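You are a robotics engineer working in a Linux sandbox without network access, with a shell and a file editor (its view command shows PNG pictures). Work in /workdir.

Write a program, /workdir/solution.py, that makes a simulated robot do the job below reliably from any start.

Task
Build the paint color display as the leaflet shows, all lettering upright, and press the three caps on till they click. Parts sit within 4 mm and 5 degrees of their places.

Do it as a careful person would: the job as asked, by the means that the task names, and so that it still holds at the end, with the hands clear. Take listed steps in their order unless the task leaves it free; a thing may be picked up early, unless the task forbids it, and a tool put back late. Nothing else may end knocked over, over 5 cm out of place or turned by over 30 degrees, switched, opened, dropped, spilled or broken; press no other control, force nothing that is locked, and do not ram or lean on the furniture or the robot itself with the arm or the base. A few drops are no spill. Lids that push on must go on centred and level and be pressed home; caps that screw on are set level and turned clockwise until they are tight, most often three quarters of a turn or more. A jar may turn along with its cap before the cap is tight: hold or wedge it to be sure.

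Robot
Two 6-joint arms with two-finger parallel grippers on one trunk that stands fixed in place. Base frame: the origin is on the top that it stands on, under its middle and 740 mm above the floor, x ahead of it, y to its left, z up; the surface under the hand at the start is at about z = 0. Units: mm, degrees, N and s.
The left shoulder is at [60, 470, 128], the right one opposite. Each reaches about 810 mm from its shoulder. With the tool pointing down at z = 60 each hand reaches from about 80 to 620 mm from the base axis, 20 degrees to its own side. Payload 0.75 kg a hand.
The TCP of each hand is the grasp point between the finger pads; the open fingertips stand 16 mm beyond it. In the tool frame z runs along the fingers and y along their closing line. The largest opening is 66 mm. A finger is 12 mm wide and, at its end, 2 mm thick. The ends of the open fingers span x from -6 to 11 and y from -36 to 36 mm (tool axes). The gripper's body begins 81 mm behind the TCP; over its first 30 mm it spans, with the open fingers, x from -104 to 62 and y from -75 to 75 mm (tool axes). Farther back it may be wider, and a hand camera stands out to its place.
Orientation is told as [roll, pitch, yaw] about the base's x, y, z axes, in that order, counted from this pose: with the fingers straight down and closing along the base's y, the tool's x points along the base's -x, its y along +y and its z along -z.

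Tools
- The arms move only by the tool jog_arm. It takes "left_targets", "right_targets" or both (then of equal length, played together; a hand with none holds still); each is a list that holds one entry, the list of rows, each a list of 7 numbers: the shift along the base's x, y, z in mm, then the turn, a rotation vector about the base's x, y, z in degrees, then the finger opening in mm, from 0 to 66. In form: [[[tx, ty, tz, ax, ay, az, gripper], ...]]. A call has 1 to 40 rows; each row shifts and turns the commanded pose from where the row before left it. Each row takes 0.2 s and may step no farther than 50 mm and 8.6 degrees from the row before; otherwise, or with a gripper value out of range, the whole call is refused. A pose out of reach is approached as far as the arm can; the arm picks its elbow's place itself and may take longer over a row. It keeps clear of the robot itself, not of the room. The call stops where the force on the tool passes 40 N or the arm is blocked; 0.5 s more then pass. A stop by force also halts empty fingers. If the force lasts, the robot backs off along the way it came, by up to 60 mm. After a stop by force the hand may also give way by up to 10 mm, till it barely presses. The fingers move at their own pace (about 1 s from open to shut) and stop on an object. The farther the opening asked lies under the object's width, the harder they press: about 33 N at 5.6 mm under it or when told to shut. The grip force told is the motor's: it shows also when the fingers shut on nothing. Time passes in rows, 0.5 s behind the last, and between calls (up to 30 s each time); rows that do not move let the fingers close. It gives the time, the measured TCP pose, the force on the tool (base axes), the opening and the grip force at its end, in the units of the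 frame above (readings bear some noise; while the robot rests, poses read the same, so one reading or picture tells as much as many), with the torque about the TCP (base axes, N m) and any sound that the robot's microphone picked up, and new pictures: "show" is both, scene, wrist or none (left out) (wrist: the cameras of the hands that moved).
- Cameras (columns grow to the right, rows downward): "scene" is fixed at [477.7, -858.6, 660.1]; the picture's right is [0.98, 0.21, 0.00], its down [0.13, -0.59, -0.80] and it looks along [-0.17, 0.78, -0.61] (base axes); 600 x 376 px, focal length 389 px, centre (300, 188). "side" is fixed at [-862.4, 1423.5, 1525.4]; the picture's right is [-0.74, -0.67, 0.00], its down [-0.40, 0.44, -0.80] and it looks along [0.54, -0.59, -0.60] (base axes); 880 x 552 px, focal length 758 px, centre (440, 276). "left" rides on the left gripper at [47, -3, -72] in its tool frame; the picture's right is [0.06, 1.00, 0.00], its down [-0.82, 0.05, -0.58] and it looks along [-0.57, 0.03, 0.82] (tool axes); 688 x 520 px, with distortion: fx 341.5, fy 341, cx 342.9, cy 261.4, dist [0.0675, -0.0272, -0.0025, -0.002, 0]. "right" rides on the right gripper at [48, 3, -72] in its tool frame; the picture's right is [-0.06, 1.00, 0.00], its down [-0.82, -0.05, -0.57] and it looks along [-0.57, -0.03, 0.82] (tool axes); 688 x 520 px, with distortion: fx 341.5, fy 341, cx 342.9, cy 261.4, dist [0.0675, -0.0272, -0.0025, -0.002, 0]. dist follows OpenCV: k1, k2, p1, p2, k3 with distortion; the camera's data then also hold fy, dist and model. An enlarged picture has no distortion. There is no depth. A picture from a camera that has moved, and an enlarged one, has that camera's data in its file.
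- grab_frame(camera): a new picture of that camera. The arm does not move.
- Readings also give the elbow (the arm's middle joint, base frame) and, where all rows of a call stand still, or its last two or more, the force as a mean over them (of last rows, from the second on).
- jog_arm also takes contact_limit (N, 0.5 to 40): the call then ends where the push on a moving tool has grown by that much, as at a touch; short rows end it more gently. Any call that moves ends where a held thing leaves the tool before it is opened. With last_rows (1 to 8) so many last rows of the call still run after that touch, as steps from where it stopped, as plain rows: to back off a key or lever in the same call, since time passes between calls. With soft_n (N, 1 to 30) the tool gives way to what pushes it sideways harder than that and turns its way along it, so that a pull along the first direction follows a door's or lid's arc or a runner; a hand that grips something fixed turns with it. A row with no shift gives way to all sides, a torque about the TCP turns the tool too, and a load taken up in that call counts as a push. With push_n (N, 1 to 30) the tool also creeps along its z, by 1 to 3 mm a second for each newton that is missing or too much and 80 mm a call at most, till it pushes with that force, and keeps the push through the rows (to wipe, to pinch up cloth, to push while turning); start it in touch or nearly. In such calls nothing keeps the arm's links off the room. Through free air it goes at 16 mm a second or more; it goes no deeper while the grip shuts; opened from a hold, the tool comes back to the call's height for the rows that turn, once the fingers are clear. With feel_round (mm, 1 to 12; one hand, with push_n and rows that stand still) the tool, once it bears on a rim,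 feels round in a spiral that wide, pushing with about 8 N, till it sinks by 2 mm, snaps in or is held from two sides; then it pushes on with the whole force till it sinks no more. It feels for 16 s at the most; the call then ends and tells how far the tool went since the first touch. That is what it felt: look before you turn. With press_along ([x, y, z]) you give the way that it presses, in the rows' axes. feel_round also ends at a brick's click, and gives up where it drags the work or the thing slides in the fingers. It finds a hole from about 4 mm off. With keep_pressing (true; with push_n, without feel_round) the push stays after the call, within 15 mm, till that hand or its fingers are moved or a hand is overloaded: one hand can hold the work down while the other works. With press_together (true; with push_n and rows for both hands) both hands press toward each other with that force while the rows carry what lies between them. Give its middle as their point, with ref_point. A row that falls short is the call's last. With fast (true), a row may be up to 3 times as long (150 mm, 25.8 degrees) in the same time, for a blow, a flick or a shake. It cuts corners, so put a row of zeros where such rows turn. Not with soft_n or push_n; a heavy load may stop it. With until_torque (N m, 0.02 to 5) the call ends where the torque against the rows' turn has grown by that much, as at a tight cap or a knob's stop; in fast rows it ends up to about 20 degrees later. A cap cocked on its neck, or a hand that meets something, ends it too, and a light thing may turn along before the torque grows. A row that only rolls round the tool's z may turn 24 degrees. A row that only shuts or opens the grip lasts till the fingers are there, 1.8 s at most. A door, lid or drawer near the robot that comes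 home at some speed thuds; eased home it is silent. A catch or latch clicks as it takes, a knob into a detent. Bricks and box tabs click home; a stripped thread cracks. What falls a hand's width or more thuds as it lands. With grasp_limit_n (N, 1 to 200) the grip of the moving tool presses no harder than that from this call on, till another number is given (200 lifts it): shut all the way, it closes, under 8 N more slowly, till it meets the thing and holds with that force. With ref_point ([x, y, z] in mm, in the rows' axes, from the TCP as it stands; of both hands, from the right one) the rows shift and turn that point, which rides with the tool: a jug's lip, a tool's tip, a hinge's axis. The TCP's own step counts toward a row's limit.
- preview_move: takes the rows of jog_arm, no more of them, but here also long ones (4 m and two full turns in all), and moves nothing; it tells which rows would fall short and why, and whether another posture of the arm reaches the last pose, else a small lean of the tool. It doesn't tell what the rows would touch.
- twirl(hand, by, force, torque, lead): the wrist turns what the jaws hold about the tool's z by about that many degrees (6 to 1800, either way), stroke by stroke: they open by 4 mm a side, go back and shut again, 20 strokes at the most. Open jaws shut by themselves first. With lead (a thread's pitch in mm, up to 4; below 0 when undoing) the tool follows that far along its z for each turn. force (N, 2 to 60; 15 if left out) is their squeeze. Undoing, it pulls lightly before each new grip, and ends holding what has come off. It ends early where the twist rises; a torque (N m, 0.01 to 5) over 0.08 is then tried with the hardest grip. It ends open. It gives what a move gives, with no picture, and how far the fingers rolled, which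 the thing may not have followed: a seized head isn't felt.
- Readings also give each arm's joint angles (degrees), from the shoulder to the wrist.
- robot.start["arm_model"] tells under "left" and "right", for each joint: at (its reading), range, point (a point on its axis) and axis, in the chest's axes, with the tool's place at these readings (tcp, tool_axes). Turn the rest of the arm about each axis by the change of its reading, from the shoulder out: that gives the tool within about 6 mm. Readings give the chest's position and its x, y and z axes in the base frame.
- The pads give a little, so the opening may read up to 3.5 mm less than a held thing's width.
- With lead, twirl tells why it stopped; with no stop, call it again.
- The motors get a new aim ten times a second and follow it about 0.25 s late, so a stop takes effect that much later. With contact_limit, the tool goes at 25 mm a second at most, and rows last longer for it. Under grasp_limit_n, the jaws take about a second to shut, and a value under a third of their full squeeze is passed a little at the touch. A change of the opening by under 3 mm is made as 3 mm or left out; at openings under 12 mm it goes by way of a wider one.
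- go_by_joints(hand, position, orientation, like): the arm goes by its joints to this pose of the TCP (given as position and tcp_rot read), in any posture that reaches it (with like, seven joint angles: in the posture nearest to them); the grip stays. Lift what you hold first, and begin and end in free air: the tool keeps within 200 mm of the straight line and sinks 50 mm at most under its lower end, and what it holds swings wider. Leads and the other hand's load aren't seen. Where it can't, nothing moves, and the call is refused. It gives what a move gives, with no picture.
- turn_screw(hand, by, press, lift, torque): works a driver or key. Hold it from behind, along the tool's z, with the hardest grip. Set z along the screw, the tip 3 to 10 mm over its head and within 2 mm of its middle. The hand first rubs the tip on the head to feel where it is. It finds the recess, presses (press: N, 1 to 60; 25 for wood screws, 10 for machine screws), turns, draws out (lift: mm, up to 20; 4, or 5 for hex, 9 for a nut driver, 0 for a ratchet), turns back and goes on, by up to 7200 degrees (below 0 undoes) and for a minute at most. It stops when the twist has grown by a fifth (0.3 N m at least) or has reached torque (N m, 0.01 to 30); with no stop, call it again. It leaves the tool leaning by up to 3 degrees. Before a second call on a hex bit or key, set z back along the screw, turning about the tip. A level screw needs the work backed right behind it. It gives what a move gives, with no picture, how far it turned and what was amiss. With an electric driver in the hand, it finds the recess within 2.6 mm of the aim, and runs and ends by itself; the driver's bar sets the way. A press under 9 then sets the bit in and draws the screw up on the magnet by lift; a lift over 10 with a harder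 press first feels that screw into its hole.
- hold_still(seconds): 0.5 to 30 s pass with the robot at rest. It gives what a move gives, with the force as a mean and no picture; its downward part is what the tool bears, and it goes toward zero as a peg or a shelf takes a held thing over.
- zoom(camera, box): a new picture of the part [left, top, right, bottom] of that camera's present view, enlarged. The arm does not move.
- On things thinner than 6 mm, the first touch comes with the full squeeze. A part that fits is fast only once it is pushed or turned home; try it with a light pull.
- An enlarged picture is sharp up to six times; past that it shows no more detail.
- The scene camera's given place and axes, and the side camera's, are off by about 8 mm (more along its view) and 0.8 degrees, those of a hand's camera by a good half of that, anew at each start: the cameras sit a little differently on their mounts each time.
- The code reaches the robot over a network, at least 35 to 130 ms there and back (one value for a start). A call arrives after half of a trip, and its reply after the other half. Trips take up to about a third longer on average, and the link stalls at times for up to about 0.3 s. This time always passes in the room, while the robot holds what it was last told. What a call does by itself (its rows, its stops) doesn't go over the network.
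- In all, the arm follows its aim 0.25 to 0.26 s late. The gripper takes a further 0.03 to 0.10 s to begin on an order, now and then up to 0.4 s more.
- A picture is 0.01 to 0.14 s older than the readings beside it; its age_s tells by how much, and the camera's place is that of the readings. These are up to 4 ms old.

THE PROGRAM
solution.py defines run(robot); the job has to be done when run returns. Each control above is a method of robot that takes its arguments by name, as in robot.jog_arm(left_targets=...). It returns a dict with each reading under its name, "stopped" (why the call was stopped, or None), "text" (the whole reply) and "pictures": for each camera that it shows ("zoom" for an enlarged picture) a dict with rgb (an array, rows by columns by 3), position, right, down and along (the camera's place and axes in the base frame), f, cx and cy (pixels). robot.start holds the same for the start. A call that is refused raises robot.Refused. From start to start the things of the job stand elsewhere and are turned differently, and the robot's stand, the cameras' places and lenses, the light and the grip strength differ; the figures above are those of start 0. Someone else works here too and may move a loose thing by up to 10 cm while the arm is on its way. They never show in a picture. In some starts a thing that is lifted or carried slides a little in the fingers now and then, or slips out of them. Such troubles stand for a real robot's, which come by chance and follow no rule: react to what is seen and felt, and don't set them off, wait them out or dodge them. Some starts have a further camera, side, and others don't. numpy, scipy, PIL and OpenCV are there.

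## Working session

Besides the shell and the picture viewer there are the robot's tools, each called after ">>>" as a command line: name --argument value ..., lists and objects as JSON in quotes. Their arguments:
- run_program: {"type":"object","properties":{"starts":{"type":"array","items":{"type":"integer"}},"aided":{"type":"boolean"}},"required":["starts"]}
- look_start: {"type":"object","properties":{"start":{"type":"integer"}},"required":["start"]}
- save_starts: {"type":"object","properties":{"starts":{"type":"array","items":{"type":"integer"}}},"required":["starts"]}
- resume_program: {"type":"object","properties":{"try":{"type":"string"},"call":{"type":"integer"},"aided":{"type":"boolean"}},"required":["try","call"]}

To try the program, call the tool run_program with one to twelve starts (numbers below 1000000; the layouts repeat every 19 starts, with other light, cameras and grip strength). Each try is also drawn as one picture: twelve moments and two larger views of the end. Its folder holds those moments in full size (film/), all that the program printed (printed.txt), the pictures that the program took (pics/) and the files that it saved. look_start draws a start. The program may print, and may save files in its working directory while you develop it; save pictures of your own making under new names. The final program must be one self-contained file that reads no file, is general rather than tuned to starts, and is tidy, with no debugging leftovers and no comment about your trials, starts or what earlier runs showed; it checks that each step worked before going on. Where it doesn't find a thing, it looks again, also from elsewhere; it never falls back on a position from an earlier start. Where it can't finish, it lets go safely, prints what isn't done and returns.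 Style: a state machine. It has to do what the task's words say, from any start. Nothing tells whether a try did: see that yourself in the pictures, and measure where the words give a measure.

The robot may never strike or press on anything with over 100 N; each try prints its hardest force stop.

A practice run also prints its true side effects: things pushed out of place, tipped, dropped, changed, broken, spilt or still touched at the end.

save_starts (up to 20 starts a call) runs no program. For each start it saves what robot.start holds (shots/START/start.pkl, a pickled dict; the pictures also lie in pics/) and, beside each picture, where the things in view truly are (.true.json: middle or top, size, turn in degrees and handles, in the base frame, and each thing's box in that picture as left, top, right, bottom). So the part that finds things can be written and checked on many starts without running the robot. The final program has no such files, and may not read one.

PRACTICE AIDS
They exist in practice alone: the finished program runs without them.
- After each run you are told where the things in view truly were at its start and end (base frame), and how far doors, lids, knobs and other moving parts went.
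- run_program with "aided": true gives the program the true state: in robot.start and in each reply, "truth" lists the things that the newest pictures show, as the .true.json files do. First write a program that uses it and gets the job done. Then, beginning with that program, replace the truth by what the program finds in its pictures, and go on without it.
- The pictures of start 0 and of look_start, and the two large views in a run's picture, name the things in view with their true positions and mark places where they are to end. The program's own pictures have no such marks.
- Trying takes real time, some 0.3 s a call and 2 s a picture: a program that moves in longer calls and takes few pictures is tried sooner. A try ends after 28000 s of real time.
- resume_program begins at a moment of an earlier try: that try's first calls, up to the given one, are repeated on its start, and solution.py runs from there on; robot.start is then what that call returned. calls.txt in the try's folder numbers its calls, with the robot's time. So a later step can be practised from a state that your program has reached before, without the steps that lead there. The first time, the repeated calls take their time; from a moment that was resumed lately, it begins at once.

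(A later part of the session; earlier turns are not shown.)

>>> run_program --starts '[84,85,86,87,90,91,92,93,94]' --aided true

```text
start 84: the program ran to its end; ended at 1694 s after 829 calls; force stops 0; side effects: none; picture: runs/038_start84/film.png
truly, at the start (base frame, mm): display plinth middle [432.0, 62.0, 17.0], turned -81.0 degrees; title sign middle [458.0, -109.0, 16.0], turned -7.0 degrees; top rail middle [180.0, 254.0, 6.0], turned -120.0 degrees; grooved post middle [414.0, -193.0, 93.0], turned -82.0 degrees; grooved post middle [422.0, -259.0, 93.0], turned -82.0 degrees; grooved post middle [431.0, -324.0, 93.0], turned -82.0 degrees; red sample slat middle [241.0, 16.0, 16.0], turned 143.0 degrees; orange sample slat middle [350.0, 519.0, 16.0], turned 9.0 degrees; yellow sample slat middle [472.0, 303.0, 16.0], turned 68.0 degrees; white sample slat middle [292.0, 424.0, 22.0], turned -90.0 degrees; black sample slat middle [418.0, 424.0, 22.0], turned -90.0 degrees; blue sample slat middle [208.0, 458.0, 16.0], turned -85.0 degrees; green sample slat middle [497.0, 418.0, 16.0], turned -92.0 degrees; pink sample slat middle [292.0, 316.0, 22.0], turned -90.0 degrees; china post cap middle [310.0, -23.0, 12.0], turned -171.0 degrees; china post cap middle [305.0, -385.0, 12.0], turned -56.0 degrees
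truly, at the end (base frame, mm): display plinth middle [432.0, 62.0, 17.0], turned -81.0 degrees; title sign middle [401.0, 57.0, 38.0], turned 99.0 degrees; top rail middle [527.0, 97.0, 17.0], turned 97.0 degrees; grooved post middle [452.0, 188.0, 52.0], turned -82.0 degrees; grooved post middle [462.0, -35.0, 99.0], turned -81.0 degrees; grooved post middle [446.0, 64.0, 99.0], turned -81.0 degrees; red sample slat middle [434.0, 128.0, 50.0], turned 95.0 degrees; orange sample slat middle [437.0, 122.0, 82.0], turned 97.0 degrees; yellow sample slat middle [438.0, 120.0, 114.0], turned 96.0 degrees; white sample slat middle [437.0, 125.0, 146.0], turned 95.0 degrees; black sample slat middle [454.0, 15.0, 50.0], turned -80.0 degrees; blue sample slat middle [454.0, 14.0, 82.0], turned 100.0 degrees; green sample slat middle [454.0, 14.0, 114.0], turned 100.0 degrees; pink sample slat middle [454.0, 14.0, 146.0], turned 100.0 degrees; china post cap middle [530.0, 198.0, 12.0], turned -86.0 degrees; china post cap middle [446.0, 64.0, 188.0], turned -131.0 degrees

start 85: the program ran to its end; ended at 1595 s after 821 calls; force stops 0; side effects: none; picture: runs/038_start85/film.png
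truly, at the start (base frame, mm): display plinth middle [257.0, -11.0, 17.0], turned -92.0 degrees; title sign middle [68.0, -245.0, 16.0], turned 103.0 degrees; top rail middle [137.0, -115.0, 6.0], turned 91.0 degrees; grooved post middle [332.0, -216.0, 93.0], turned -70.0 degrees; grooved post middle [355.0, -278.0, 93.0], turned -70.0 degrees; grooved post middle [377.0, -340.0, 93.0], turned -70.0 degrees; red sample slat middle [560.0, 208.0, 16.0], turned -144.0 degrees; orange sample slat middle [263.0, 315.0, 22.0], turned -87.0 degrees; yellow sample slat middle [372.0, 9.0, 16.0], turned -68.0 degrees; white sample slat middle [106.0, 63.0, 16.0], turned -132.0 degrees; black sample slat middle [65.0, 173.0, 16.0], turned 86.0 degrees; blue sample slat middle [291.0, 416.0, 16.0], turned 153.0 degrees; green sample slat middle [386.0, 186.0, 16.0], turned -135.0 degrees; pink sample slat middle [396.0, 342.0, 16.0], turned -52.0 degrees; china post cap middle [471.0, -440.0, 12.0], turned 27.0 degrees; china post cap middle [93.0, -339.0, 12.0], turned 154.0 degrees
truly, at the end (base frame, mm): display plinth middle [257.0, -11.0, 17.0], turned -92.0 degrees; title sign middle [225.0, -10.0, 38.0], turned -92.0 degrees; top rail middle [271.0, -11.0, 170.0], turned -92.0 degrees; grooved post middle [274.0, 89.0, 99.0], turned 88.0 degrees; grooved post middle [271.0, -11.0, 99.0], turned 88.0 degrees; grooved post middle [268.0, -111.0, 99.0], turned -92.0 degrees; red sample slat middle [273.0, 40.0, 50.0], turned 88.0 degrees; orange sample slat middle [273.0, 39.0, 82.0], turned 88.0 degrees; yellow sample slat middle [273.0, 39.0, 114.0], turned -92.0 degrees; white sample slat middle [273.0, 39.0, 146.0], turned -92.0 degrees; black sample slat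 middle [270.0, -62.0, 50.0], turned 88.0 degrees; blue sample slat middle [270.0, -61.0, 82.0], turned -92.0 degrees; green sample slat middle [269.0, -61.0, 114.0], turned -92.0 degrees; pink sample slat middle [269.0, -60.0, 146.0], turned 88.0 degrees; china post cap middle [274.0, 89.0, 188.0], turned -11.0 degrees; china post cap middle [268.0, -111.0, 188.0], turned -136.0 degrees

start 86: the program ran to its end; ended at 1878 s after 901 calls; force stops 0; side effects: none; picture: runs/038_start86/film.png
truly, at the start (base frame, mm): display plinth middle [380.0, -118.0, 17.0], turned -95.0 degrees; title sign middle [209.0, -170.0, 16.0], turned -168.0 degrees; top rail middle [101.0, -118.0, 6.0], turned -86.0 degrees; grooved post middle [358.0, -313.0, 93.0], turned -98.0 degrees; grooved post middle [349.0, -379.0, 93.0], turned -98.0 degrees; grooved post middle [339.0, -444.0, 93.0], turned -98.0 degrees; red sample slat middle [244.0, -4.0, 16.0], turned 79.0 degrees; orange sample slat middle [560.0, 207.0, 16.0], turned -156.0 degrees; yellow sample slat middle [531.0, 142.0, 16.0], turned -25.0 degrees; white sample slat middle [131.0, 277.0, 16.0], turned -119.0 degrees; black sample slat middle [368.0, 274.0, 22.0], turned -90.0 degrees; blue sample slat middle [374.0, 89.0, 16.0], turned 1.0 degrees; green sample slat middle [428.0, 147.0, 16.0], turned 136.0 degrees; pink sample slat middle [103.0, 132.0, 16.0], turned 76.0 degrees; china post cap middle [214.0, -300.0, 12.0], turned 16.0 degrees; china post cap middle [421.0, -412.0, 12.0], turned 56.0 degrees
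truly, at the end (base frame, mm): display plinth middle [380.0, -118.0, 17.0], turned -95.0 degrees; title sign middle [348.0, -114.0, 38.0], turned -95.0 degrees; top rail middle [394.0, -118.0, 170.0], turned 85.0 degrees; grooved post middle [394.0, -119.0, 99.0], turned -95.0 degrees; grooved post middle [403.0, -19.0, 99.0], turned -95.0 degrees; grooved post middle [386.0, -218.0, 99.0], turned -95.0 degrees; red sample slat middle [398.0, -68.0, 50.0], turned -95.0 degrees; orange sample slat middle [399.0, -69.0, 82.0], turned -95.0 degrees; yellow sample slat middle [399.0, -68.0, 114.0], turned -95.0 degrees; white sample slat middle [399.0, -68.0, 146.0], turned 85.0 degrees; black sample slat middle [391.0, -168.0, 50.0], turned 85.0 degrees; blue sample slat middle [390.0, -168.0, 82.0], turned -94.0 degrees; green sample slat middle [390.0, -168.0, 114.0], turned -94.0 degrees; pink sample slat middle [390.0, -168.0, 146.0], turned -94.0 degrees; china post cap middle [386.0, -218.0, 188.0], turned -146.0 degrees; china post cap middle [394.0, -119.0, 188.0], turned -110.0 degrees

start 87: the program ran to its end; ended at 1590 s after 822 calls; force stops 0; side effects: none; picture: runs/038_start87/film.png
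truly, at the start (base frame, mm): display plinth middle [340.0, 33.0, 17.0], turned -83.0 degrees; title sign middle [508.0, -272.0, 16.0], turned 96.0 degrees; top rail middle [223.0, 45.0, 6.0], turned 87.0 degrees; grooved post middle [426.0, -185.0, 93.0], turned -94.0 degrees; grooved post middle [422.0, -251.0, 93.0], turned -94.0 degrees; grooved post middle [418.0, -317.0, 93.0], turned -94.0 degrees; red sample slat middle [143.0, 139.0, 16.0], turned -98.0 degrees; orange sample slat middle [376.0, 424.0, 22.0], turned -90.0 degrees; yellow sample slat middle [365.0, 559.0, 16.0], turned -120.0 degrees; white sample slat middle [64.0, 169.0, 16.0], turned -8.0 degrees; black sample slat middle [503.0, 503.0, 16.0], turned -73.0 degrees; blue sample slat middle [445.0, 165.0, 16.0], turned 80.0 degrees; green sample slat middle [192.0, 355.0, 16.0], turned 72.0 degrees; pink sample slat middle [569.0, 312.0, 16.0], turned 125.0 degrees; china post cap middle [173.0, -97.0, 12.0], turned -3.0 degrees; china post cap middle [240.0, -226.0, 12.0], turned 176.0 degrees
truly, at the end (base frame, mm): display plinth middle [340.0, 33.0, 17.0], turned -83.0 degrees; title sign middle [309.0, 29.0, 38.0], turned 97.0 degrees; top rail middle [354.0, 35.0, 170.0], turned -83.0 degrees; grooved post middle [354.0, 35.0, 99.0], turned -83.0 degrees; grooved post middle [366.0, -64.0, 99.0], turned -83.0 degrees; grooved post middle [342.0, 134.0, 99.0], turned -83.0 degrees; red sample slat middle [347.0, 85.0, 50.0], turned -83.0 degrees; orange sample slat middle [348.0, 85.0, 82.0], turned 97.0 degrees; yellow sample slat middle [348.0, 85.0, 114.0], turned 97.0 degrees; white sample slat middle [348.0, 85.0, 146.0], turned 97.0 degrees; black sample slat middle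 [360.0, -15.0, 50.0], turned 97.0 degrees; blue sample slat middle [360.0, -14.0, 82.0], turned 97.0 degrees; green sample slat middle [360.0, -14.0, 114.0], turned -83.0 degrees; pink sample slat middle [360.0, -14.0, 146.0], turned 97.0 degrees; china post cap middle [342.0, 134.0, 188.0], turned 7.0 degrees; china post cap middle [354.0, 35.0, 188.0], turned -72.0 degrees

start 90: the program ran to its end; ended at 1946 s after 916 calls; force stops 0; side effects: none; picture: runs/038_start90/film.png
truly, at the start (base frame, mm): display plinth middle [355.0, 70.0, 17.0], turned -90.0 degrees; title sign middle [268.0, -219.0, 16.0], turned -173.0 degrees; top rail middle [145.0, 51.0, 6.0], turned -68.0 degrees; grooved post middle [466.0, -177.0, 93.0], turned -79.0 degrees; grooved post middle [478.0, -242.0, 93.0], turned -79.0 degrees; grooved post middle [490.0, -307.0, 93.0], turned -79.0 degrees; red sample slat middle [334.0, 316.0, 22.0], turned -90.0 degrees; orange sample slat middle [540.0, 509.0, 16.0], turned 165.0 degrees; yellow sample slat middle [474.0, 370.0, 16.0], turned 75.0 degrees; white sample slat middle [225.0, 430.0, 16.0], turned -92.0 degrees; black sample slat middle [470.0, 118.0, 16.0], turned 40.0 degrees; blue sample slat middle [476.0, 244.0, 16.0], turned -99.0 degrees; green sample slat middle [546.0, 365.0, 16.0], turned 108.0 degrees; pink sample slat middle [183.0, 301.0, 16.0], turned 86.0 degrees; china post cap middle [447.0, -44.0, 12.0], turned 118.0 degrees; china post cap middle [220.0, -363.0, 12.0], turned 40.0 degrees
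truly, at the end (base frame, mm): display plinth middle [355.0, 70.0, 17.0], turned -90.0 degrees; title sign middle [323.0, 70.0, 38.0], turned -90.0 degrees; top rail middle [369.0, 70.0, 170.0], turned 90.0 degrees; grooved post middle [369.0, -30.0, 99.0], turned -90.0 degrees; grooved post middle [369.0, 70.0, 99.0], turned -90.0 degrees; grooved post middle [369.0, 170.0, 99.0], turned -90.0 degrees; red sample slat middle [369.0, 121.0, 50.0], turned -90.0 degrees; orange sample slat middle [369.0, 120.0, 82.0], turned -90.0 degrees; yellow sample slat middle [369.0, 120.0, 114.0], turned -90.0 degrees; white sample slat middle [369.0, 120.0, 146.0], turned 90.0 degrees; black sample slat middle [369.0, 20.0, 50.0], turned 90.0 degrees; blue sample slat middle [369.0, 20.0, 82.0], turned 90.0 degrees; green sample slat middle [369.0, 20.0, 114.0], turned 90.0 degrees; pink sample slat middle [369.0, 20.0, 146.0], turned -90.0 degrees; china post cap middle [369.0, -30.0, 188.0], turned 92.0 degrees; china post cap middle [369.0, 70.0, 188.0], turned -127.0 degrees

start 91: the program ran to its end; ended at 1741 s after 855 calls; force stops 0; side effects: none; picture: runs/038_start91/film.png
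truly, at the start (base frame, mm): display plinth middle [216.0, -173.0, 17.0], turned -66.0 degrees; title sign middle [476.0, -85.0, 16.0], turned 65.0 degrees; top rail middle [181.0, 108.0, 6.0], turned 84.0 degrees; grooved post middle [430.0, -225.0, 93.0], turned -94.0 degrees; grooved post middle [426.0, -291.0, 93.0], turned -94.0 degrees; grooved post middle [422.0, -357.0, 93.0], turned -94.0 degrees; red sample slat middle [376.0, 135.0, 5.0], turned 175.0 degrees; orange sample slat middle [179.0, 337.0, 16.0], turned -16.0 degrees; yellow sample slat middle [274.0, 144.0, 16.0], turned 129.0 degrees; white sample slat middle [374.0, 450.0, 16.0], turned -40.0 degrees; black sample slat middle [484.0, 191.0, 16.0], turned 179.0 degrees; blue sample slat middle [394.0, 68.0, 16.0], turned 106.0 degrees; green sample slat middle [473.0, 371.0, 16.0], turned -85.0 degrees; pink sample slat middle [269.0, 35.0, 16.0], turned -67.0 degrees; china post cap middle [286.0, -398.0, 12.0], turned 179.0 degrees; china post cap middle [185.0, -367.0, 12.0], turned -122.0 degrees
truly, at the end (base frame, mm): display plinth middle [216.0, -173.0, 17.0], turned -66.0 degrees; title sign middle [460.0, -35.0, 4.0], turned 65.0 degrees; top rail middle [229.0, -167.0, 170.0], turned -66.0 degrees; grooved post middle [188.0, -76.0, 99.0], turned -66.0 degrees; grooved post middle [229.0, -167.0, 99.0], turned -66.0 degrees; grooved post middle [270.0, -258.0, 99.0], turned -66.0 degrees; red sample slat middle [209.0, -122.0, 50.0], turned 114.0 degrees; orange sample slat middle [209.0, -121.0, 82.0], turned 114.0 degrees; yellow sample slat middle [209.0, -121.0, 114.0], turned -66.0 degrees; white sample slat middle [209.0, -121.0, 146.0], turned 114.0 degrees;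 black sample slat middle [250.0, -213.0, 50.0], turned -66.0 degrees; blue sample slat middle [250.0, -212.0, 82.0], turned 114.0 degrees; green sample slat middle [250.0, -212.0, 114.0], turned -65.0 degrees; pink sample slat middle [250.0, -212.0, 146.0], turned -65.0 degrees; china post cap middle [229.0, -167.0, 188.0], turned 165.0 degrees; china post cap middle [270.0, -258.0, 188.0], turned 173.0 degrees

start 92: the program ran to its end; ended at 1833 s after 916 calls; force stops 0; side effects: none; picture: runs/038_start92/film.png
truly, at the start (base frame, mm): display plinth middle [349.0, -6.0, 17.0], turned -76.0 degrees; title sign middle [189.0, -26.0, 4.0], turned -102.0 degrees; top rail middle [177.0, 71.0, 6.0], turned -122.0 degrees; grooved post middle [327.0, -207.0, 93.0], turned -84.0 degrees; grooved post middle [334.0, -273.0, 93.0], turned -84.0 degrees; grooved post middle [340.0, -339.0, 93.0], turned -84.0 degrees; red sample slat middle [284.0, 266.0, 22.0], turned -90.0 degrees; orange sample slat middle [326.0, 374.0, 22.0], turned -90.0 degrees; yellow sample slat middle [471.0, 310.0, 16.0], turned 37.0 degrees; white sample slat middle [294.0, 493.0, 16.0], turned -42.0 degrees; black sample slat middle [505.0, 404.0, 16.0], turned 149.0 degrees; blue sample slat middle [467.0, 86.0, 16.0], turned -101.0 degrees; green sample slat middle [173.0, 341.0, 16.0], turned 51.0 degrees; pink sample slat middle [72.0, 217.0, 16.0], turned 159.0 degrees; china post cap middle [181.0, -236.0, 12.0], turned -26.0 degrees; china post cap middle [329.0, -466.0, 12.0], turned -47.0 degrees
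truly, at the end (base frame, mm): display plinth middle [349.0, -6.0, 17.0], turned -76.0 degrees; title sign middle [318.0, -14.0, 38.0], turned -77.0 degrees; top rail middle [362.0, -3.0, 170.0], turned -76.0 degrees; grooved post middle [363.0, -2.0, 99.0], turned -76.0 degrees; grooved post middle [386.0, -100.0, 99.0], turned -76.0 degrees; grooved post middle [339.0, 95.0, 99.0], turned -76.0 degrees; red sample slat middle [351.0, 46.0, 50.0], turned 104.0 degrees; orange sample slat middle [351.0, 46.0, 82.0], turned 104.0 degrees; yellow sample slat middle [351.0, 46.0, 114.0], turned -76.0 degrees; white sample slat middle [351.0, 46.0, 146.0], turned 104.0 degrees; black sample slat middle [375.0, -51.0, 50.0], turned 104.0 degrees; blue sample slat middle [375.0, -51.0, 82.0], turned 104.0 degrees; green sample slat middle [374.0, -51.0, 114.0], turned -76.0 degrees; pink sample slat middle [374.0, -51.0, 146.0], turned -76.0 degrees; china post cap middle [386.0, -100.0, 188.0], turned 127.0 degrees; china post cap middle [339.0, 95.0, 188.0], turned -124.0 degrees

start 93: the program ran to its end; ended at 1927 s after 999 calls; force stops 0; side effects: none; picture: runs/038_start93/film.png
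truly, at the start (base frame, mm): display plinth middle [304.0, 62.0, 17.0], turned -92.0 degrees; title sign middle [121.0, -74.0, 16.0], turned -111.0 degrees; top rail middle [191.0, 63.0, 6.0], turned -93.0 degrees; grooved post middle [387.0, -138.0, 93.0], turned -90.0 degrees; grooved post middle [386.0, -204.0, 93.0], turned -90.0 degrees; grooved post middle [386.0, -270.0, 93.0], turned -90.0 degrees; red sample slat middle [126.0, 151.0, 16.0], turned -88.0 degrees; orange sample slat middle [347.0, 240.0, 16.0], turned -6.0 degrees; yellow sample slat middle [425.0, 130.0, 16.0], turned 178.0 degrees; white sample slat middle [242.0, 424.0, 22.0], turned -90.0 degrees; black sample slat middle [437.0, 274.0, 16.0], turned 94.0 degrees; blue sample slat middle [237.0, 537.0, 16.0], turned 174.0 degrees; green sample slat middle [151.0, 283.0, 16.0], turned -91.0 degrees; pink sample slat middle [533.0, 326.0, 16.0], turned -171.0 degrees; china post cap middle [202.0, -135.0, 12.0], turned 156.0 degrees; china post cap middle [99.0, -319.0, 12.0], turned -126.0 degrees
truly, at the end (base frame, mm): display plinth middle [304.0, 62.0, 17.0], turned -92.0 degrees; title sign middle [272.0, 63.0, 38.0], turned -92.0 degrees; top rail middle [318.0, 61.0, 170.0], turned -92.0 degrees; grooved post middle [318.0, 61.0, 99.0], turned -92.0 degrees; grooved post middle [314.0, -39.0, 99.0], turned -92.0 degrees; grooved post middle [322.0, 161.0, 99.0], turned -92.0 degrees; red sample slat middle [320.0, 111.0, 50.0], turned 88.0 degrees; orange sample slat middle [320.0, 112.0, 82.0], turned 88.0 degrees; yellow sample slat middle [320.0, 112.0, 114.0], turned -92.0 degrees; white sample slat middle [320.0, 112.0, 146.0], turned 88.0 degrees; black sample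 slat middle [316.0, 11.0, 50.0], turned -92.0 degrees; blue sample slat middle [316.0, 12.0, 82.0], turned -92.0 degrees; green sample slat middle [316.0, 12.0, 114.0], turned 88.0 degrees; pink sample slat middle [316.0, 12.0, 146.0], turned 88.0 degrees; china post cap middle [322.0, 161.0, 188.0], turned -27.0 degrees; china post cap middle [314.0, -39.0, 188.0], turned -7.0 degrees

start 94: the program ran to its end; ended at 1746 s after 850 calls; force stops 0; side effects: none; picture: runs/038_start94/film.png
truly, at the start (base frame, mm): display plinth middle [336.0, 25.0, 17.0], turned -85.0 degrees; title sign middle [525.0, -332.0, 16.0], turned 81.0 degrees; top rail middle [227.0, -30.0, 6.0], turned -89.0 degrees; grooved post middle [313.0, -250.0, 93.0], turned -55.0 degrees; grooved post middle [351.0, -304.0, 93.0], turned -55.0 degrees; grooved post middle [389.0, -357.0, 93.0], turned -55.0 degrees; red sample slat middle [498.0, 288.0, 16.0], turned -81.0 degrees; orange sample slat middle [524.0, 369.0, 16.0], turned -166.0 degrees; yellow sample slat middle [481.0, 111.0, 16.0], turned 34.0 degrees; white sample slat middle [208.0, 277.0, 16.0], turned -168.0 degrees; black sample slat middle [173.0, 124.0, 16.0], turned -76.0 degrees; blue sample slat middle [376.0, 266.0, 22.0], turned -90.0 degrees; green sample slat middle [153.0, 359.0, 16.0], turned 19.0 degrees; pink sample slat middle [176.0, -88.0, 16.0], turned -110.0 degrees; china post cap middle [456.0, -53.0, 12.0], turned -91.0 degrees; china post cap middle [163.0, -191.0, 12.0], turned 66.0 degrees
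truly, at the end (base frame, mm): display plinth middle [336.0, 25.0, 17.0], turned -85.0 degrees; title sign middle [304.0, 23.0, 38.0], turned 94.0 degrees; top rail middle [350.0, 26.0, 170.0], turned -85.0 degrees; grooved post middle [342.0, 126.0, 99.0], turned 95.0 degrees; grooved post middle [350.0, 26.0, 99.0], turned -85.0 degrees; grooved post middle [358.0, -73.0, 99.0], turned -85.0 degrees; red sample slat middle [345.0, 76.0, 50.0], turned -85.0 degrees; orange sample slat middle [346.0, 77.0, 82.0], turned 95.0 degrees; yellow sample slat middle [346.0, 77.0, 114.0], turned -85.0 degrees; white sample slat middle [346.0, 77.0, 146.0], turned -85.0 degrees; black sample slat middle [354.0, -23.0, 50.0], turned -85.0 degrees; blue sample slat middle [354.0, -23.0, 82.0], turned -85.0 degrees; green sample slat middle [354.0, -23.0, 114.0], turned 95.0 degrees; pink sample slat middle [354.0, -23.0, 146.0], turned 95.0 degrees; china post cap middle [358.0, -73.0, 188.0], turned -103.0 degrees; china post cap middle [342.0, 126.0, 188.0], turned 163.0 degrees
```

```bash
cd /workdir; for s in 84 91; do echo "=== $s"; grep -v '^ *$' runs/038_start$s/printed.txt | grep -E 'DROP|REFOUND|Trace|Error|STOPPED|STATE (drag|search|pick|hand_over|set_down|let_go|recover)|TRUTH|^[a-z]' | cut -c1-230; done
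```

```text
=== 84
[87 114s] TRUTH plinth [432.0, 62.0, 17.0] -81.0
[87 114s] STATE pick 0 post post 1.7 Lx0p75 seat  cpu 32
[119 184s] TRUTH plinth [432.0, 62.0, 17.0] -81.0 grooved[-100,14,82]y0t0
[119 184s] STATE pick 1 post post 1.2 Rx0p60 seat  cpu 38
the post has slid in the fingers
[143 256s] STATE recover 1 post cpu 49
[173 303s] TRUTH plinth [432.0, 62.0, 17.0] -81.0 grooved[-100,14,82]y0t0 grooved[0,14,82]y-1t0
[173 303s] STATE pick 2 post post 0.6 Rx0p45 seat  cpu 54
[210 363s] TRUTH plinth [432.0, 62.0, 17.0] -81.0 grooved[-100,14,82]y0t0 grooved[100,15,82]y0t0 grooved[0,14,82]y-1t0
[210 363s] STATE pick 3 red red 1.5 Lx10p12 seat  cpu 61
[252 452s] TRUTH plinth [432.0, 62.0, 17.0] -81.0 grooved[-100,14,82]y0t0 grooved[100,15,82]y0t0 grooved[0,14,82]y0t0 red[-51,13,33]y0t0
[252 452s] STATE pick 4 black black 2.9 Lx-10p36 seat  cpu 68
[294 534s] TRUTH plinth [432.0, 62.0, 17.0] -81.0 grooved[-100,14,82]y0t0 grooved[100,15,82]y0t0 grooved[0,14,82]y0t0 red[-51,13,33]y0t0 black[51,13,33]y0t0
[294 534s] STATE pick 5 orange orange 1.0 Lx10p12 seat  cpu 74
[328 603s] TRUTH plinth [432.0, 62.0, 17.0] -81.0 grooved[-100,14,82]y0t0 grooved[100,15,82]y0t0 grooved[0,14,82]y0t0 red[-51,13,33]y0t0 orange[-49,14,65]y0t0 black[51,13,33]y0t0
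[328 603s] STATE pick 6 blue blue 2.6 Lx10p36 seat  cpu 80
[339 620s] STATE pick 6 blue blue 2.6 Lx-10p36 seat  cpu 84
the left arm stopped: left hand out of reach, approached as far as the arm can
[345 634s] STATE recover 6 blue cpu 85
[346 636s] STATE pick 6 blue blue 2.7 Lx-10p36 seat  cpu 86
the left arm stopped: left hand out of reach, approached as far as the arm can
[354 653s] STATE recover 6 blue cpu 87
[355 656s] STATE pick 6 blue blue 2.7 Lx10p36 seat  cpu 88
the left arm stopped: left hand out of reach, approached as far as the arm can
[363 673s] STATE recover 6 blue cpu 89
[364 675s] STATE pick 6 blue blue 3.0 Lx10p36 seat  cpu 90
the left arm stopped: left hand out of reach, approached as far as the arm can
[366 679s] STATE recover 6 blue cpu 90
[366 679s] STATE pick 6 blue blue 3.1 Lx10p36 seat  cpu 101
the left arm stopped: left hand out of reach, approached as far as the arm can
[374 705s] STATE recover 6 blue cpu 102
[375 708s] STATE pick 6 blue blue 3.6 Lx-10p36 seat  cpu 114
the left arm stopped: left hand out of reach, approached as far as the arm can
[383 735s] STATE recover 6 blue cpu 115
[384 737s] STATE pick 6 blue blue 3.7 Lx-10p36 seat  cpu 125
the left arm stopped: left hand out of reach, approached as far as the arm can
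[392 765s] STATE recover 6 blue cpu 126
[393 767s] STATE pick 6 blue blue 3.7 Lx10p36 seat  cpu 137
the left arm stopped: left hand out of reach, approached as far as the arm can
[401 794s] STATE recover 6 blue cpu 138
[402 796s] STATE pick 6 blue blue 3.7 Lx20p24 seat  cpu 148
the left arm stopped: left hand out of reach, approached as far as the arm can
[404 809s] STATE recover 6 blue cpu 149
[404 809s] STATE pick 6 blue blue 3.9 Lx-30p24 seat  cpu 159
[451 906s] TRUTH plinth [432.0, 62.0, 17.0] -81.0 grooved[-100,14,82]y0t0 grooved[100,14,82]y0t0 grooved[0,14,82]y0t0 red[-51,13,33]y0t0 orange[-51,13,65]y0t0 black[51,13,33]y0t0 blue[49,14,65]y0t0
[451 906s] STATE pick 7 yellow yellow 0.2 Lx10p12 seat  cpu 165
[487 970s] TRUTH plinth [432.0, 62.0, 17.0] -81.0 grooved[-100,14,82]y0t0 grooved[100,14,82]y0t0 grooved[0,14,82]y0t0 red[-51,13,33]y0t0 orange[-49,14,65]y0t0 yellow[-49,14,97]y0t0 black[51,14,33]y0t0 blue[49,15,65]y0t0
[487 970s] STATE pick 8 green green 1.3 Lx10p36 seat  cpu 171
[528 1056s] TRUTH plinth [432.0, 62.0, 17.0] -81.0 grooved[-100,14,82]y0t0 grooved[100,14,82]y0t0 grooved[0,14,82]y0t0 red[-51,13,33]y0t0 orange[-49,14,65]y0t0 yellow[-49,14,97]y0t0 black[51,14,33]y0t0 blue[49,15,65]y0t0 green[51,
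[528 1056s] STATE pick 9 white white 0.5 Lx-10p12 seat  cpu 178
[573 1148s] TRUTH plinth [432.0, 62.0, 17.0] -81.0 grooved[-100,14,82]y0t0 grooved[100,14,82]y0t0 grooved[0,14,82]y0t0 red[-51,13,33]y0t0 orange[-48,14,65]y0t0 yellow[-48,14,97]y0t0 white[-48,14,129]y0t0 black[51,14,33]y0t0 blue[5
[573 1148s] STATE pick 10 pink pink 1.0 Lx10p36 seat  cpu 186
[608 1219s] TRUTH plinth [432.0, 62.0, 17.0] -81.0 grooved[-100,14,82]y0t0 grooved[100,14,82]y0t0 grooved[0,14,82]y0t0 red[-50,14,33]y0t0 orange[-48,14,65]y0t0 yellow[-48,14,97]y0t0 white[-48,15,129]y0t0 black[51,14,33]y0t0 blue[5
[608 1219s] STATE pick 11 rail rail 0.7 Lx0p30 seat  cpu 193
[652 1304s] TRUTH plinth [432.0, 62.0, 17.0] -81.0 top[0,14,153]y0t0 grooved[-100,14,82]y0t0 grooved[100,14,82]y0t0 grooved[0,14,82]y0t0 red[-49,14,33]y0t0 orange[-49,14,65]y0t0 yellow[-49,14,97]y0t0 white[-49,14,129]y0t0 black[51
[652 1304s] STATE pick 12 cap cap 0.3 Lx0p0 seat  cpu 205
[687 1392s] TRUTH plinth [432.0, 62.0, 17.0] -81.0 top[-4,14,185]y0t5 grooved[-110,11,122]y0t5 grooved[100,15,82]y0t0 grooved[0,14,82]y0t0 red[-62,10,51]y0t28 orange[-53,12,88]y1t21 yellow[-51,13,121]y1t21 white[-49,14,155]y1t21 b
[687 1392s] STATE pick 13 cap cap 1.2 Rx0p45 seat  cpu 211
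[726 1480s] TRUTH plinth [432.0, 62.0, 17.0] -81.0 grooved[-120,38,35]y-1t117 grooved[100,14,82]y0t0 grooved[0,14,82]y0t0 red[-65,12,33]y-4t0 orange[-58,14,65]y-2t0 yellow[-56,15,97]y-3t0 white[-61,15,129]y-4t0 black[50,13,33]y0t0
[726 1480s] STATE pick 14 cap cap 1.0 Rx0p30 seat  cpu 216
[768 1563s] TRUTH plinth [432.0, 62.0, 17.0] -81.0 grooved[-120,39,35]y-1t117 grooved[100,14,82]y0t0 grooved[0,14,82]y0t0 red[-65,12,33]y-4t0 orange[-58,14,65]y-2t0 yellow[-56,15,97]y-3t0 white[-61,15,129]y-4t0 black[50,14,33]y1t0
[768 1563s] STATE pick 15 sign sign 1.8 Rx55p60 seat  cpu 222
[825 1679s] TRUTH plinth [432.0, 62.0, 17.0] -81.0 title[0,-31,21]y0t0 grooved[-121,39,35]y-1t117 grooved[100,14,82]y0t0 grooved[0,14,82]y0t0 red[-65,12,33]y-4t0 orange[-58,14,65]y-2t0 yellow[-56,15,97]y-3t0 white[-61,15,129]y-4t0
the display is built
=== 91
[74 112s] TRUTH plinth [216.0, -173.0, 17.0] -66.0
[74 112s] STATE pick 0 post post 0.0 Rx0p0 seat  cpu 25
[109 176s] TRUTH plinth [216.0, -173.0, 17.0] -66.0 grooved[-100,14,82]y0t0
[109 176s] STATE pick 1 post post 0.0 Rx0p0 seat  cpu 31
[143 233s] TRUTH plinth [216.0, -173.0, 17.0] -66.0 grooved[-100,14,82]y0t0 grooved[0,14,82]y0t0
[143 233s] STATE pick 2 post post 0.0 Rx0p0 seat  cpu 35
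[179 286s] TRUTH plinth [216.0, -173.0, 17.0] -66.0 grooved[-100,14,82]y0t0 grooved[0,14,82]y0t0 grooved[101,14,82]y0t0
[179 286s] STATE pick 3 red red 6.2 LEx30p15skew air REx0p15 cpu 47
[190 317s] STATE hand_over 3 red red 4.0 LEx30p15 air REx0p15 cpu 52
[235 418s] TRUTH plinth [216.0, -173.0, 17.0] -66.0 grooved[-100,14,82]y0t0 grooved[1,14,82]y0t0 grooved[101,14,82]y0t0 red[-50,15,33]y0t0
[235 418s] STATE pick 4 black black 2.8 Lx0p0 table Rx10p12 cpu 61
[248 450s] STATE set_down 4 black black 2.8 Lx-1p1 table Rx10p12 cpu 65
[255 470s] STATE pick 4 black black 1.3 Rx0p0 seat  cpu 66
[302 574s] TRUTH plinth [216.0, -173.0, 17.0] -66.0 grooved[-100,14,82]y0t0 grooved[1,14,82]y0t0 grooved[101,14,82]y0t0 red[-50,15,33]y0t0 black[51,14,33]y0t0
[302 574s] STATE pick 5 orange orange 2.3 Lx10p36 seat  cpu 75
[342 656s] TRUTH plinth [216.0, -173.0, 17.0] -66.0 grooved[-100,14,82]y0t0 grooved[1,14,82]y0t0 grooved[101,14,82]y0t0 red[-49,15,33]y0t0 orange[-50,13,65]y0t0 black[51,14,33]y0t0
[342 656s] STATE pick 6 blue blue 1.8 Rx10p36 seat  cpu 81
[385 733s] TRUTH plinth [216.0, -173.0, 17.0] -66.0 grooved[-100,14,82]y0t0 grooved[1,14,82]y0t0 grooved[101,14,82]y0t0 red[-49,15,33]y0t0 orange[-49,14,65]y0t0 black[51,14,33]y0t0 blue[49,15,65]y0t0
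[385 733s] STATE pick 7 yellow yellow 2.6 Lx0p36 seat  cpu 85
[419 802s] TRUTH plinth [216.0, -173.0, 17.0] -66.0 grooved[-100,14,82]y0t0 grooved[1,14,82]y0t0 grooved[101,14,82]y0t0 red[-49,14,33]y0t0 orange[-51,14,65]y0t0 yellow[-49,14,97]y0t0 black[51,14,33]y0t0 blue[49,15,65]y0t0
[419 802s] STATE pick 8 green green 2.9 Lx-10p60 seat  cpu 91
[462 887s] TRUTH plinth [216.0, -173.0, 17.0] -66.0 grooved[-100,14,82]y0t0 grooved[0,14,82]y0t0 grooved[101,14,82]y0t0 red[-49,14,33]y0t0 orange[-51,14,65]y0t0 yellow[-50,15,97]y0t0 black[51,14,33]y0t0 blue[49,14,65]y0t0 green[51
[462 887s] STATE pick 9 white white 0.6 Lx-10p36 seat  cpu 97
[518 985s] TRUTH plinth [216.0, -173.0, 17.0] -66.0 grooved[-100,14,82]y0t0 grooved[1,14,82]y0t0 grooved[101,14,82]y0t0 red[-49,14,33]y0t0 orange[-49,14,65]y0t0 yellow[-49,14,97]y0t0 white[-49,14,129]y0t0 black[51,14,33]y0t0 blue[
[518 985s] STATE pick 10 pink pink 0.0 Rx0p12 seat  cpu 103
[558 1065s] TRUTH plinth [216.0, -173.0, 17.0] -66.0 grooved[-100,14,82]y0t0 grooved[0,14,82]y0t0 grooved[101,14,82]y0t0 red[-49,14,33]y0t0 orange[-49,14,65]y1t0 yellow[-49,14,97]y1t0 white[-49,14,129]y1t0 black[51,14,33]y0t0 blue
[558 1065s] STATE pick 11 rail rail 0.7 Rx0p15 seat  cpu 109
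[594 1141s] TRUTH plinth [216.0, -173.0, 17.0] -66.0 top[0,14,153]y0t0 grooved[-100,14,82]y0t0 grooved[0,14,82]y0t0 grooved[101,14,82]y0t0 red[-49,14,33]y0t0 orange[-49,14,65]y0t0 yellow[-50,15,97]y0t0 white[-50,15,129]y0t0 black[
[594 1141s] STATE pick 12 cap cap 0.4 Rx0p0 seat  cpu 118
[630 1225s] TRUTH plinth [216.0, -173.0, 17.0] -66.0 top[1,14,153]y0t0 grooved[-100,14,82]y0t0 grooved[0,14,82]y0t0 grooved[101,14,82]y0t0 red[-49,14,33]y0t0 orange[-50,15,65]y0t0 yellow[-50,15,97]y0t0 white[-50,15,129]y0t0 black[
[630 1225s] STATE pick 13 cap cap 0.5 Rx0p0 seat  cpu 123
[669 1311s] TRUTH plinth [216.0, -173.0, 17.0] -66.0 top[1,14,153]y0t0 grooved[-100,14,82]y0t0 grooved[0,14,82]y0t0 grooved[101,14,82]y0t0 red[-49,14,33]y0t0 orange[-50,15,65]y0t0 yellow[-50,15,97]y0t0 white[-50,15,129]y0t0 black[
[669 1311s] STATE pick 14 cap cap 1.0 Rx0p15 seat  cpu 128
[708 1382s] TRUTH plinth [216.0, -173.0, 17.0] -66.0 top[0,14,153]y0t0 grooved[-100,14,82]y0t0 grooved[0,14,82]y0t0 grooved[100,15,82]y0t0 red[-49,14,33]y0t0 orange[-50,15,65]y0t0 yellow[-50,15,97]y0t0 white[-50,15,129]y0t0 black[
[708 1382s] STATE drag 15 sign cpu 138
[727 1437s] STATE search 15 sign cpu 140
[733 1444s] REFOUND sign [467. -75.   5.] t90 nearest ('title sign', [466.0, -75.0, 4.0], 90)
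[733 1444s] STATE drag 15 sign cpu 150
[746 1488s] STATE search 15 sign cpu 153
[752 1494s] REFOUND sign [467. -67.   5.] t92 nearest ('title sign', [465.0, -68.0, 4.0], 90)
[752 1494s] STATE drag 15 sign cpu 163
[766 1540s] STATE search 15 sign cpu 165
[772 1546s] REFOUND sign [465. -61.   5.] t90 nearest ('title sign', [463.0, -61.0, 4.0], 90)
[772 1546s] STATE drag 15 sign cpu 175
[785 1581s] STATE search 15 sign cpu 177
[791 1587s] REFOUND sign [464. -55.   5.] t90 nearest ('title sign', [463.0, -56.0, 4.0], 90)
[791 1587s] STATE drag 15 sign cpu 185
[804 1629s] STATE search 15 sign cpu 187
[810 1636s] REFOUND sign [463. -48.   4.] t92 nearest ('title sign', [462.0, -49.0, 4.0], 90)
[810 1636s] STATE drag 15 sign cpu 196
[826 1675s] STATE search 15 sign cpu 199
[832 1682s] REFOUND sign [462. -41.   5.] t91 nearest ('title sign', [461.0, -41.0, 4.0], 90)
[832 1682s] STATE drag 15 sign cpu 208
[845 1719s] STATE search 15 sign cpu 214
[851 1726s] REFOUND sign [462. -34.   5.] t92 nearest ('title sign', [460.0, -35.0, 4.0], 90)
[851 1726s] STATE let_go 15 sign cpu 219
not done: sign
```

```bash
cd /workdir; for s in 85 86 87 90 92 93 94; do echo "=== $s"; grep -v '^ *$' runs/038_start$s/printed.txt | grep -E 'DROP|REFOUND|Trace|Error|STOPPED|STATE (drag|search|let_go|recover)|^[a-z]' | cut -c1-200; done
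```

```text
=== 85
the display is built
=== 86
the left arm stopped: left hand out of reach, approached as far as the arm can
[524 1073s] STATE recover 9 white cpu 129
the right hand met something on its way to the cap
[684 1418s] STATE recover 12 cap cpu 165
the display is built
=== 87
the display is built
=== 90
the blue has slid in the fingers
[371 727s] STATE recover 6 blue cpu 85
the fingers missed the cap
[674 1423s] STATE recover 12 cap cpu 174
the left hand met something on its way to the cap
[691 1472s] STATE recover 12 cap cpu 196
the left hand met something on its way to the cap
[712 1527s] STATE recover 12 cap cpu 209
the display is built
=== 92
the post has slid in the fingers
[98 170s] STATE recover 0 post cpu 35
the black has slid in the fingers
[304 568s] STATE recover 4 black cpu 79
[342 640s] STATE drag 5 orange cpu 94
no way to move the orange
[347 656s] STATE recover 5 orange cpu 96
the orange did not enter
[379 716s] STATE recover 5 orange cpu 103
the display is built
=== 93
the white is not where it was
[493 921s] STATE recover 9 white cpu 118
[493 921s] STATE search 9 white cpu 118
[497 926s] REFOUND white [239. 425.  19.] t3 nearest ('white sample slat', [242.0, 424.0, 22.0], 0)
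the white is not where it was
[576 1094s] STATE recover 9 white cpu 169
[576 1094s] STATE search 9 white cpu 169
[583 1109s] REFOUND white [237. 425.  19.] t0 nearest ('white sample slat', [242.0, 424.0, 22.0], 0)
the display is built
=== 94
the pink is not home yet
[587 1205s] STOPPED stopped in row 5 (left hand): the held thing left the tool; the commanded pose is now the measured one
the left arm stopped: stopped in row 5 (left hand): the held thing left the tool; the commanded pose is now the measured one
[587 1205s] STATE recover 11 rail cpu 150
the rail has slipped out
[590 1205s] STATE search 11 rail cpu 150
[594 1215s] REFOUND rail [230. -26.  20.] t14 nearest ('top rail', [222.0, -30.0, 6.0], 0)
the display is built
```

```bash
cd /workdir; grep -v '^ *$' runs/038_start84/printed.txt | awk -F'[][ ]' '$2>=652 && $2<=730' | cut -c1-220; cat dev/lib.py | head -60; grep -n "" runs/038_start84/calls.txt | sed -n 672,690p | cut -c1-250
```

```text
[652 1304s] among 0 [0.99 0.83 0.72]
[652 1304s] among 5 [0.87 0.83 0.73]
[652 1304s] CHECK [-0.01  0.02  0.03  0.21 -0.02 -0.01]
[652 1304s]   pic652 right f348 plinth:0.55/0.3/0.2mm post:0.83/0.4/0.2mm post:0.86/0.4/0.1mm rail:0.72/0.2/0.0mm
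[652 1304s] TRUTH plinth [432.0, 62.0, 17.0] -81.0 top[0,14,153]y0t0 grooved[-100,14,82]y0t0 grooved[100,14,82]y0t0 grooved[0,14,82]y0t0 red[-49,14,33]y0t0 orange[-49,14,65]y0t0 yellow[-49,14,97]y0t0 white[-49,14,129]y0t
[652 1304s] STATE pick 12 cap cap 0.3 Lx0p0 seat  cpu 205
[659 1325s]   pic658 left f342 left:0.88/0.1 plinth:0.64/0.8/1.0mm tray:0.74/4.9/3.7mm post:0.78/1.3/0.6mm red:0.79/2.0/0.6mm orange:0.89/0.9/0.3mm cap:0.74/1.0/0.4mm cap:0.77/0.3/0.1mm
[664 1336s]   pic659 left f1343 cap:0.50/0.3/0.1mm
[664 1336s] STATE hover 12 cap cap 0.3 Lx0p0 seat  cpu 206
[672 1362s]   pic668 scene f2926 post:0.64/1.2/0.4mm rail:0.65/2.2/0.8mm
[675 1373s]   pic672 right f900 post:0.80/0.4/0.5mm rail:0.76/1.0/0.5mm cap:0.68/0.8/1.3mm
[675 1373s] in hand [-0.47 -0.01 -0.6 ] [-0.03 -0.51  0.01]
[675 1373s]   pic675 right f1640 !post:0.48/0.6/0.8mm rail:0.63/1.3/1.7mm cap:0.75/0.7/0.3mm
[679 1377s] aligned 0.44 h 10.1 sd [0.38 0.35 0.27]
[681 1378s]   pic677 right f1735 !post:0.39/0.8/0.2mm rail:0.63/0.5/0.2mm cap:0.82/0.3/0.1mm
[681 1378s] seen: depth 7.8 [ 0.52 -0.66 -7.77]
[681 1378s]   pic681 right f1773 post:0.60/1.2/0.4mm rail:0.60/0.9/0.2mm cap:0.70/0.5/0.1mm
[682 1380s] down: height 1.2 release 0.0
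[684 1387s] SOUND heard snap
[687 1392s] STATE check 12 cap cpu 210
[687 1392s] TRUTH plinth [432.0, 62.0, 17.0] -81.0 top[-4,14,185]y0t5 grooved[-110,11,122]y0t5 grooved[100,15,82]y0t0 grooved[0,14,82]y0t0 red[-62,10,51]y0t28 orange[-53,12,88]y1t21 yellow[-51,13,121]y1t21 white[-49,14,1
[687 1392s] STATE pick 13 cap cap 1.2 Rx0p45 seat  cpu 211
[692 1404s]   pic691 right f342 right:0.98/0.1 holder:0.84/0.6/0.5mm cap:0.79/1.6/1.2mm cap:0.80/0.2/0.0mm
[698 1416s]   pic692 right f1432 !cap:0.42/0.5/0.0mm
[698 1416s] STATE hover 13 cap cap 0.4 Rx-0p44 seat  cpu 212
[709 1450s]   pic705 scene f2942 plinth:0.72/1.2/1.2mm post:0.70/0.8/0.4mm post:0.81/0.6/0.2mm !rail:0.25/0.6/0.3mm cap:0.78/1.0/1.7mm
[712 1458s]   pic709 left f1075 post:0.61/0.8/1.1mm !rail:0.12/0.4/0.2mm cap:0.78/0.3/0.2mm
[712 1458s] in hand [0.27 0.01 1.15] [ 0.03 -1.51  0.02]
[712 1458s]   pic712 left f976 post:0.66/1.0/2.1mm post:0.76/1.4/0.3mm !rail:0.09/0.1/0.0mm cap:0.60/1.0/0.5mm
[718 1465s] aligned 0.33 h 9.6 sd [0.39 0.46 0.46]
[720 1466s]   pic715 left f1049 post:0.66/0.3/0.1mm post:0.85/0.8/0.1mm !rail:0.12/0.1/0.0mm cap:0.60/0.2/0.1mm
[720 1466s] seen: depth 7.1 [ 1.1   0.78 -7.07]
[720 1466s]   pic720 left f1094 !post:0.23/1.4/0.3mm post:0.82/0.4/0.0mm !rail:0.13/0.5/0.2mm cap:0.82/0.6/0.3mm
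[721 1468s] down: height 1.4 release 0.0
[723 1475s] SOUND heard snap
[726 1480s] STATE check 13 cap cpu 215
[726 1480s] TRUTH plinth [432.0, 62.0, 17.0] -81.0 grooved[-120,38,35]y-1t117 grooved[100,14,82]y0t0 grooved[0,14,82]y0t0 red[-65,12,33]y-4t0 orange[-58,14,65]y-2t0 yellow[-56,15,97]y-3t0 white[-61,15,129]y-4t0 black[50,
[726 1480s] STATE pick 14 cap cap 1.0 Rx0p30 seat  cpu 216
"""loads the src modules as one namespace, plus drawing helpers"""
import glob,pickle,sys,time
for _f in sorted(glob.glob('/workdir/src/[0-9]*.py')): exec(compile(open(_f).read(),_f,'exec'))
from PIL import Image
np.set_printoptions(precision=2,suppress=True,linewidth=200)
def montage(ims,out='/tmp/m.png',cols=2,rot180=True,maxw=1600):
    h=max(i.shape[0] for i in ims);w=max(i.shape[1] for i in ims);rows=(len(ims)+cols-1)//cols
    W=np.zeros((h*rows,w*cols,3),np.uint8)
    for k,i in enumerate(ims):
        if rot180:i=i[::-1,::-1]
        W[k//cols*h:k//cols*h+i.shape[0],k%cols*w:k%cols*w+i.shape[1]]=i
    if W.shape[1]>maxw: W=cv2.resize(W,None,fx=maxw/W.shape[1],fy=maxw/W.shape[1],interpolation=cv2.INTER_AREA)
    Image.fromarray(W).save(out)
def bright(v,g=1.3): return np.clip(v.rgb*g,0,255).astype(np.uint8)
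def draw_fit(im,f,s=1):
    if f.count>=10 and hasattr(f,'match') and len(f.match)==len(f.pixels):
        for u,m in zip(f.pixels,f.match): cv2.circle(im,tuple(np.round((u+.5)*s-.5).astype(int)),1,(0,255,0) if m>.4 else (255,0,0),-1)
def draw_boxes(im,v,B,col=(255,255,0)):
    S=np.array(list(itertools.product((-1,1),repeat=3)))
    for c,R,h in zip(B.centre,B.axes,B.half):
        P=c+(S*h)@R.T
        for i in range(8):
            for b in(1,2,4):
                if not i&b and P[i,2]>5 and P[i|b,2]>5:
                    cv2.line(im,*[tuple(np.clip(np.round(v.pixels(P[k])),-9999,9999).astype(int)) for k in(i,i|b)],col,1)
KIND={'display plinth':'plinth','grooved post':'post','top rail':'rail','china post cap':'cap','title sign':'sign'}
def kind_of(t): return KIND.get(t['name'],'slat' if 'slat' in t['name'] else None)
def truth_pose(t):
    R=rot(Z*t['yaw']*DEG)
    if t.get('tilt',0)>60: R=R@rot(X*np.pi/2)
    return pose(R,t['centre'])
def start_of(s):
    return pickle.load(open(f'/workdir/shots/{s%19}/start.pkl','rb'))
def plot(series,w=520,h=400,title=''):
    im=np.full((h,w,3),255,np.uint8); A=np.vstack(series); lo,hi=A.min(0),A.max(0); hi=np.maximum(hi,lo+1e-9)
    f=lambda p:(int(30+(p[0]-lo[0])/(hi[0]-lo[0])*(w-45)),int(h-20-(p[1]-lo[1])/(hi[1]-lo[1])*(h-45)))
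    for S,c in zip(series,itertools.cycle([(0,0,255),(255,0,0),(0,150,0),(0,0,0),(200,120,0)])):
        for p,q in zip(S,S[1:]): cv2.line(im,f(p),f(q),c,1)
        for p in S: cv2.circle(im,f(p),2,c,-1)
    cv2.putText(im,f'{title} x {lo[0]:.2f}..{hi[0]:.2f} y {lo[1]:.2f}..{hi[1]:.2f}',(5,14),0,.45,(0,0,0)); return im
import re,json
def truth_of(s):
    out=[];cur=None
    for l in open('/workdir/dev/truth.txt'):
        if l.startswith('start'): cur=int(l.split()[1]); continue
        if cur==s%19:
            m=re.match(r'\s*(.*?)\s+\[(.*?)\] \[(.*?)\] yaw (\S+) tilt (\S+)',l)
            out.append(dict(name=m[1],centre=np.array(eval(m[2])),yaw=float(m[4]),tilt=float(m[5])))
    return out
def load_belief(path,s):
    d=pickle.load(open(path,'rb')); st=start_of(s)
    st=dict(st); st['pictures']={k:v for k,v in st['pictures'].items() if k in d['frames']['camera']}
    if 'side' in d['frames']['camera'] and 'side' not in st['pictures']: st['pictures']['side']=start_of(0)['pictures']['side']
    b=Belief(st)
    for n,k,known,parent,local in d['things']: b.add(n,k)
    for t,(n,k,known,parent,local) in zip(b.things,d['things']):
        t.known,t.local=known,local; t.parent=parent if parent is None or parent in HANDS else b.things[parent]
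    b.P,b.error,b.joints,b.opening,b.mount=d['P'],d['error'],d['joints'],d['opening'],d['mount']
    for k,v in d['frames'].items():
        for n,l in v.items(): getattr(b,k)[n].local=l
672:672 1373.0 s jog_arm
673:673 1373.1 s zoom
674:674 1374.5 s jog_arm
675:675 1374.5 s zoom
676:676 1375.8 s jog_arm
677:677 1377.0 s jog_arm
678:678 1378.2 s jog_arm
679:679 1378.2 s zoom
680:680 1380.4 s jog_arm
681:681 1383.7 s jog_arm
682:682 1387.1 s jog_arm
683:683 1388.2 s jog_arm
684:684 1389.2 s jog_arm
685:685 1391.8 s jog_arm
686:686 1402.0 s jog_arm
687:687 1402.7 s jog_arm
688:688 1403.9 s jog_arm
689:689 1404.0 s grab_frame
690:690 1404.2 s zoom
```

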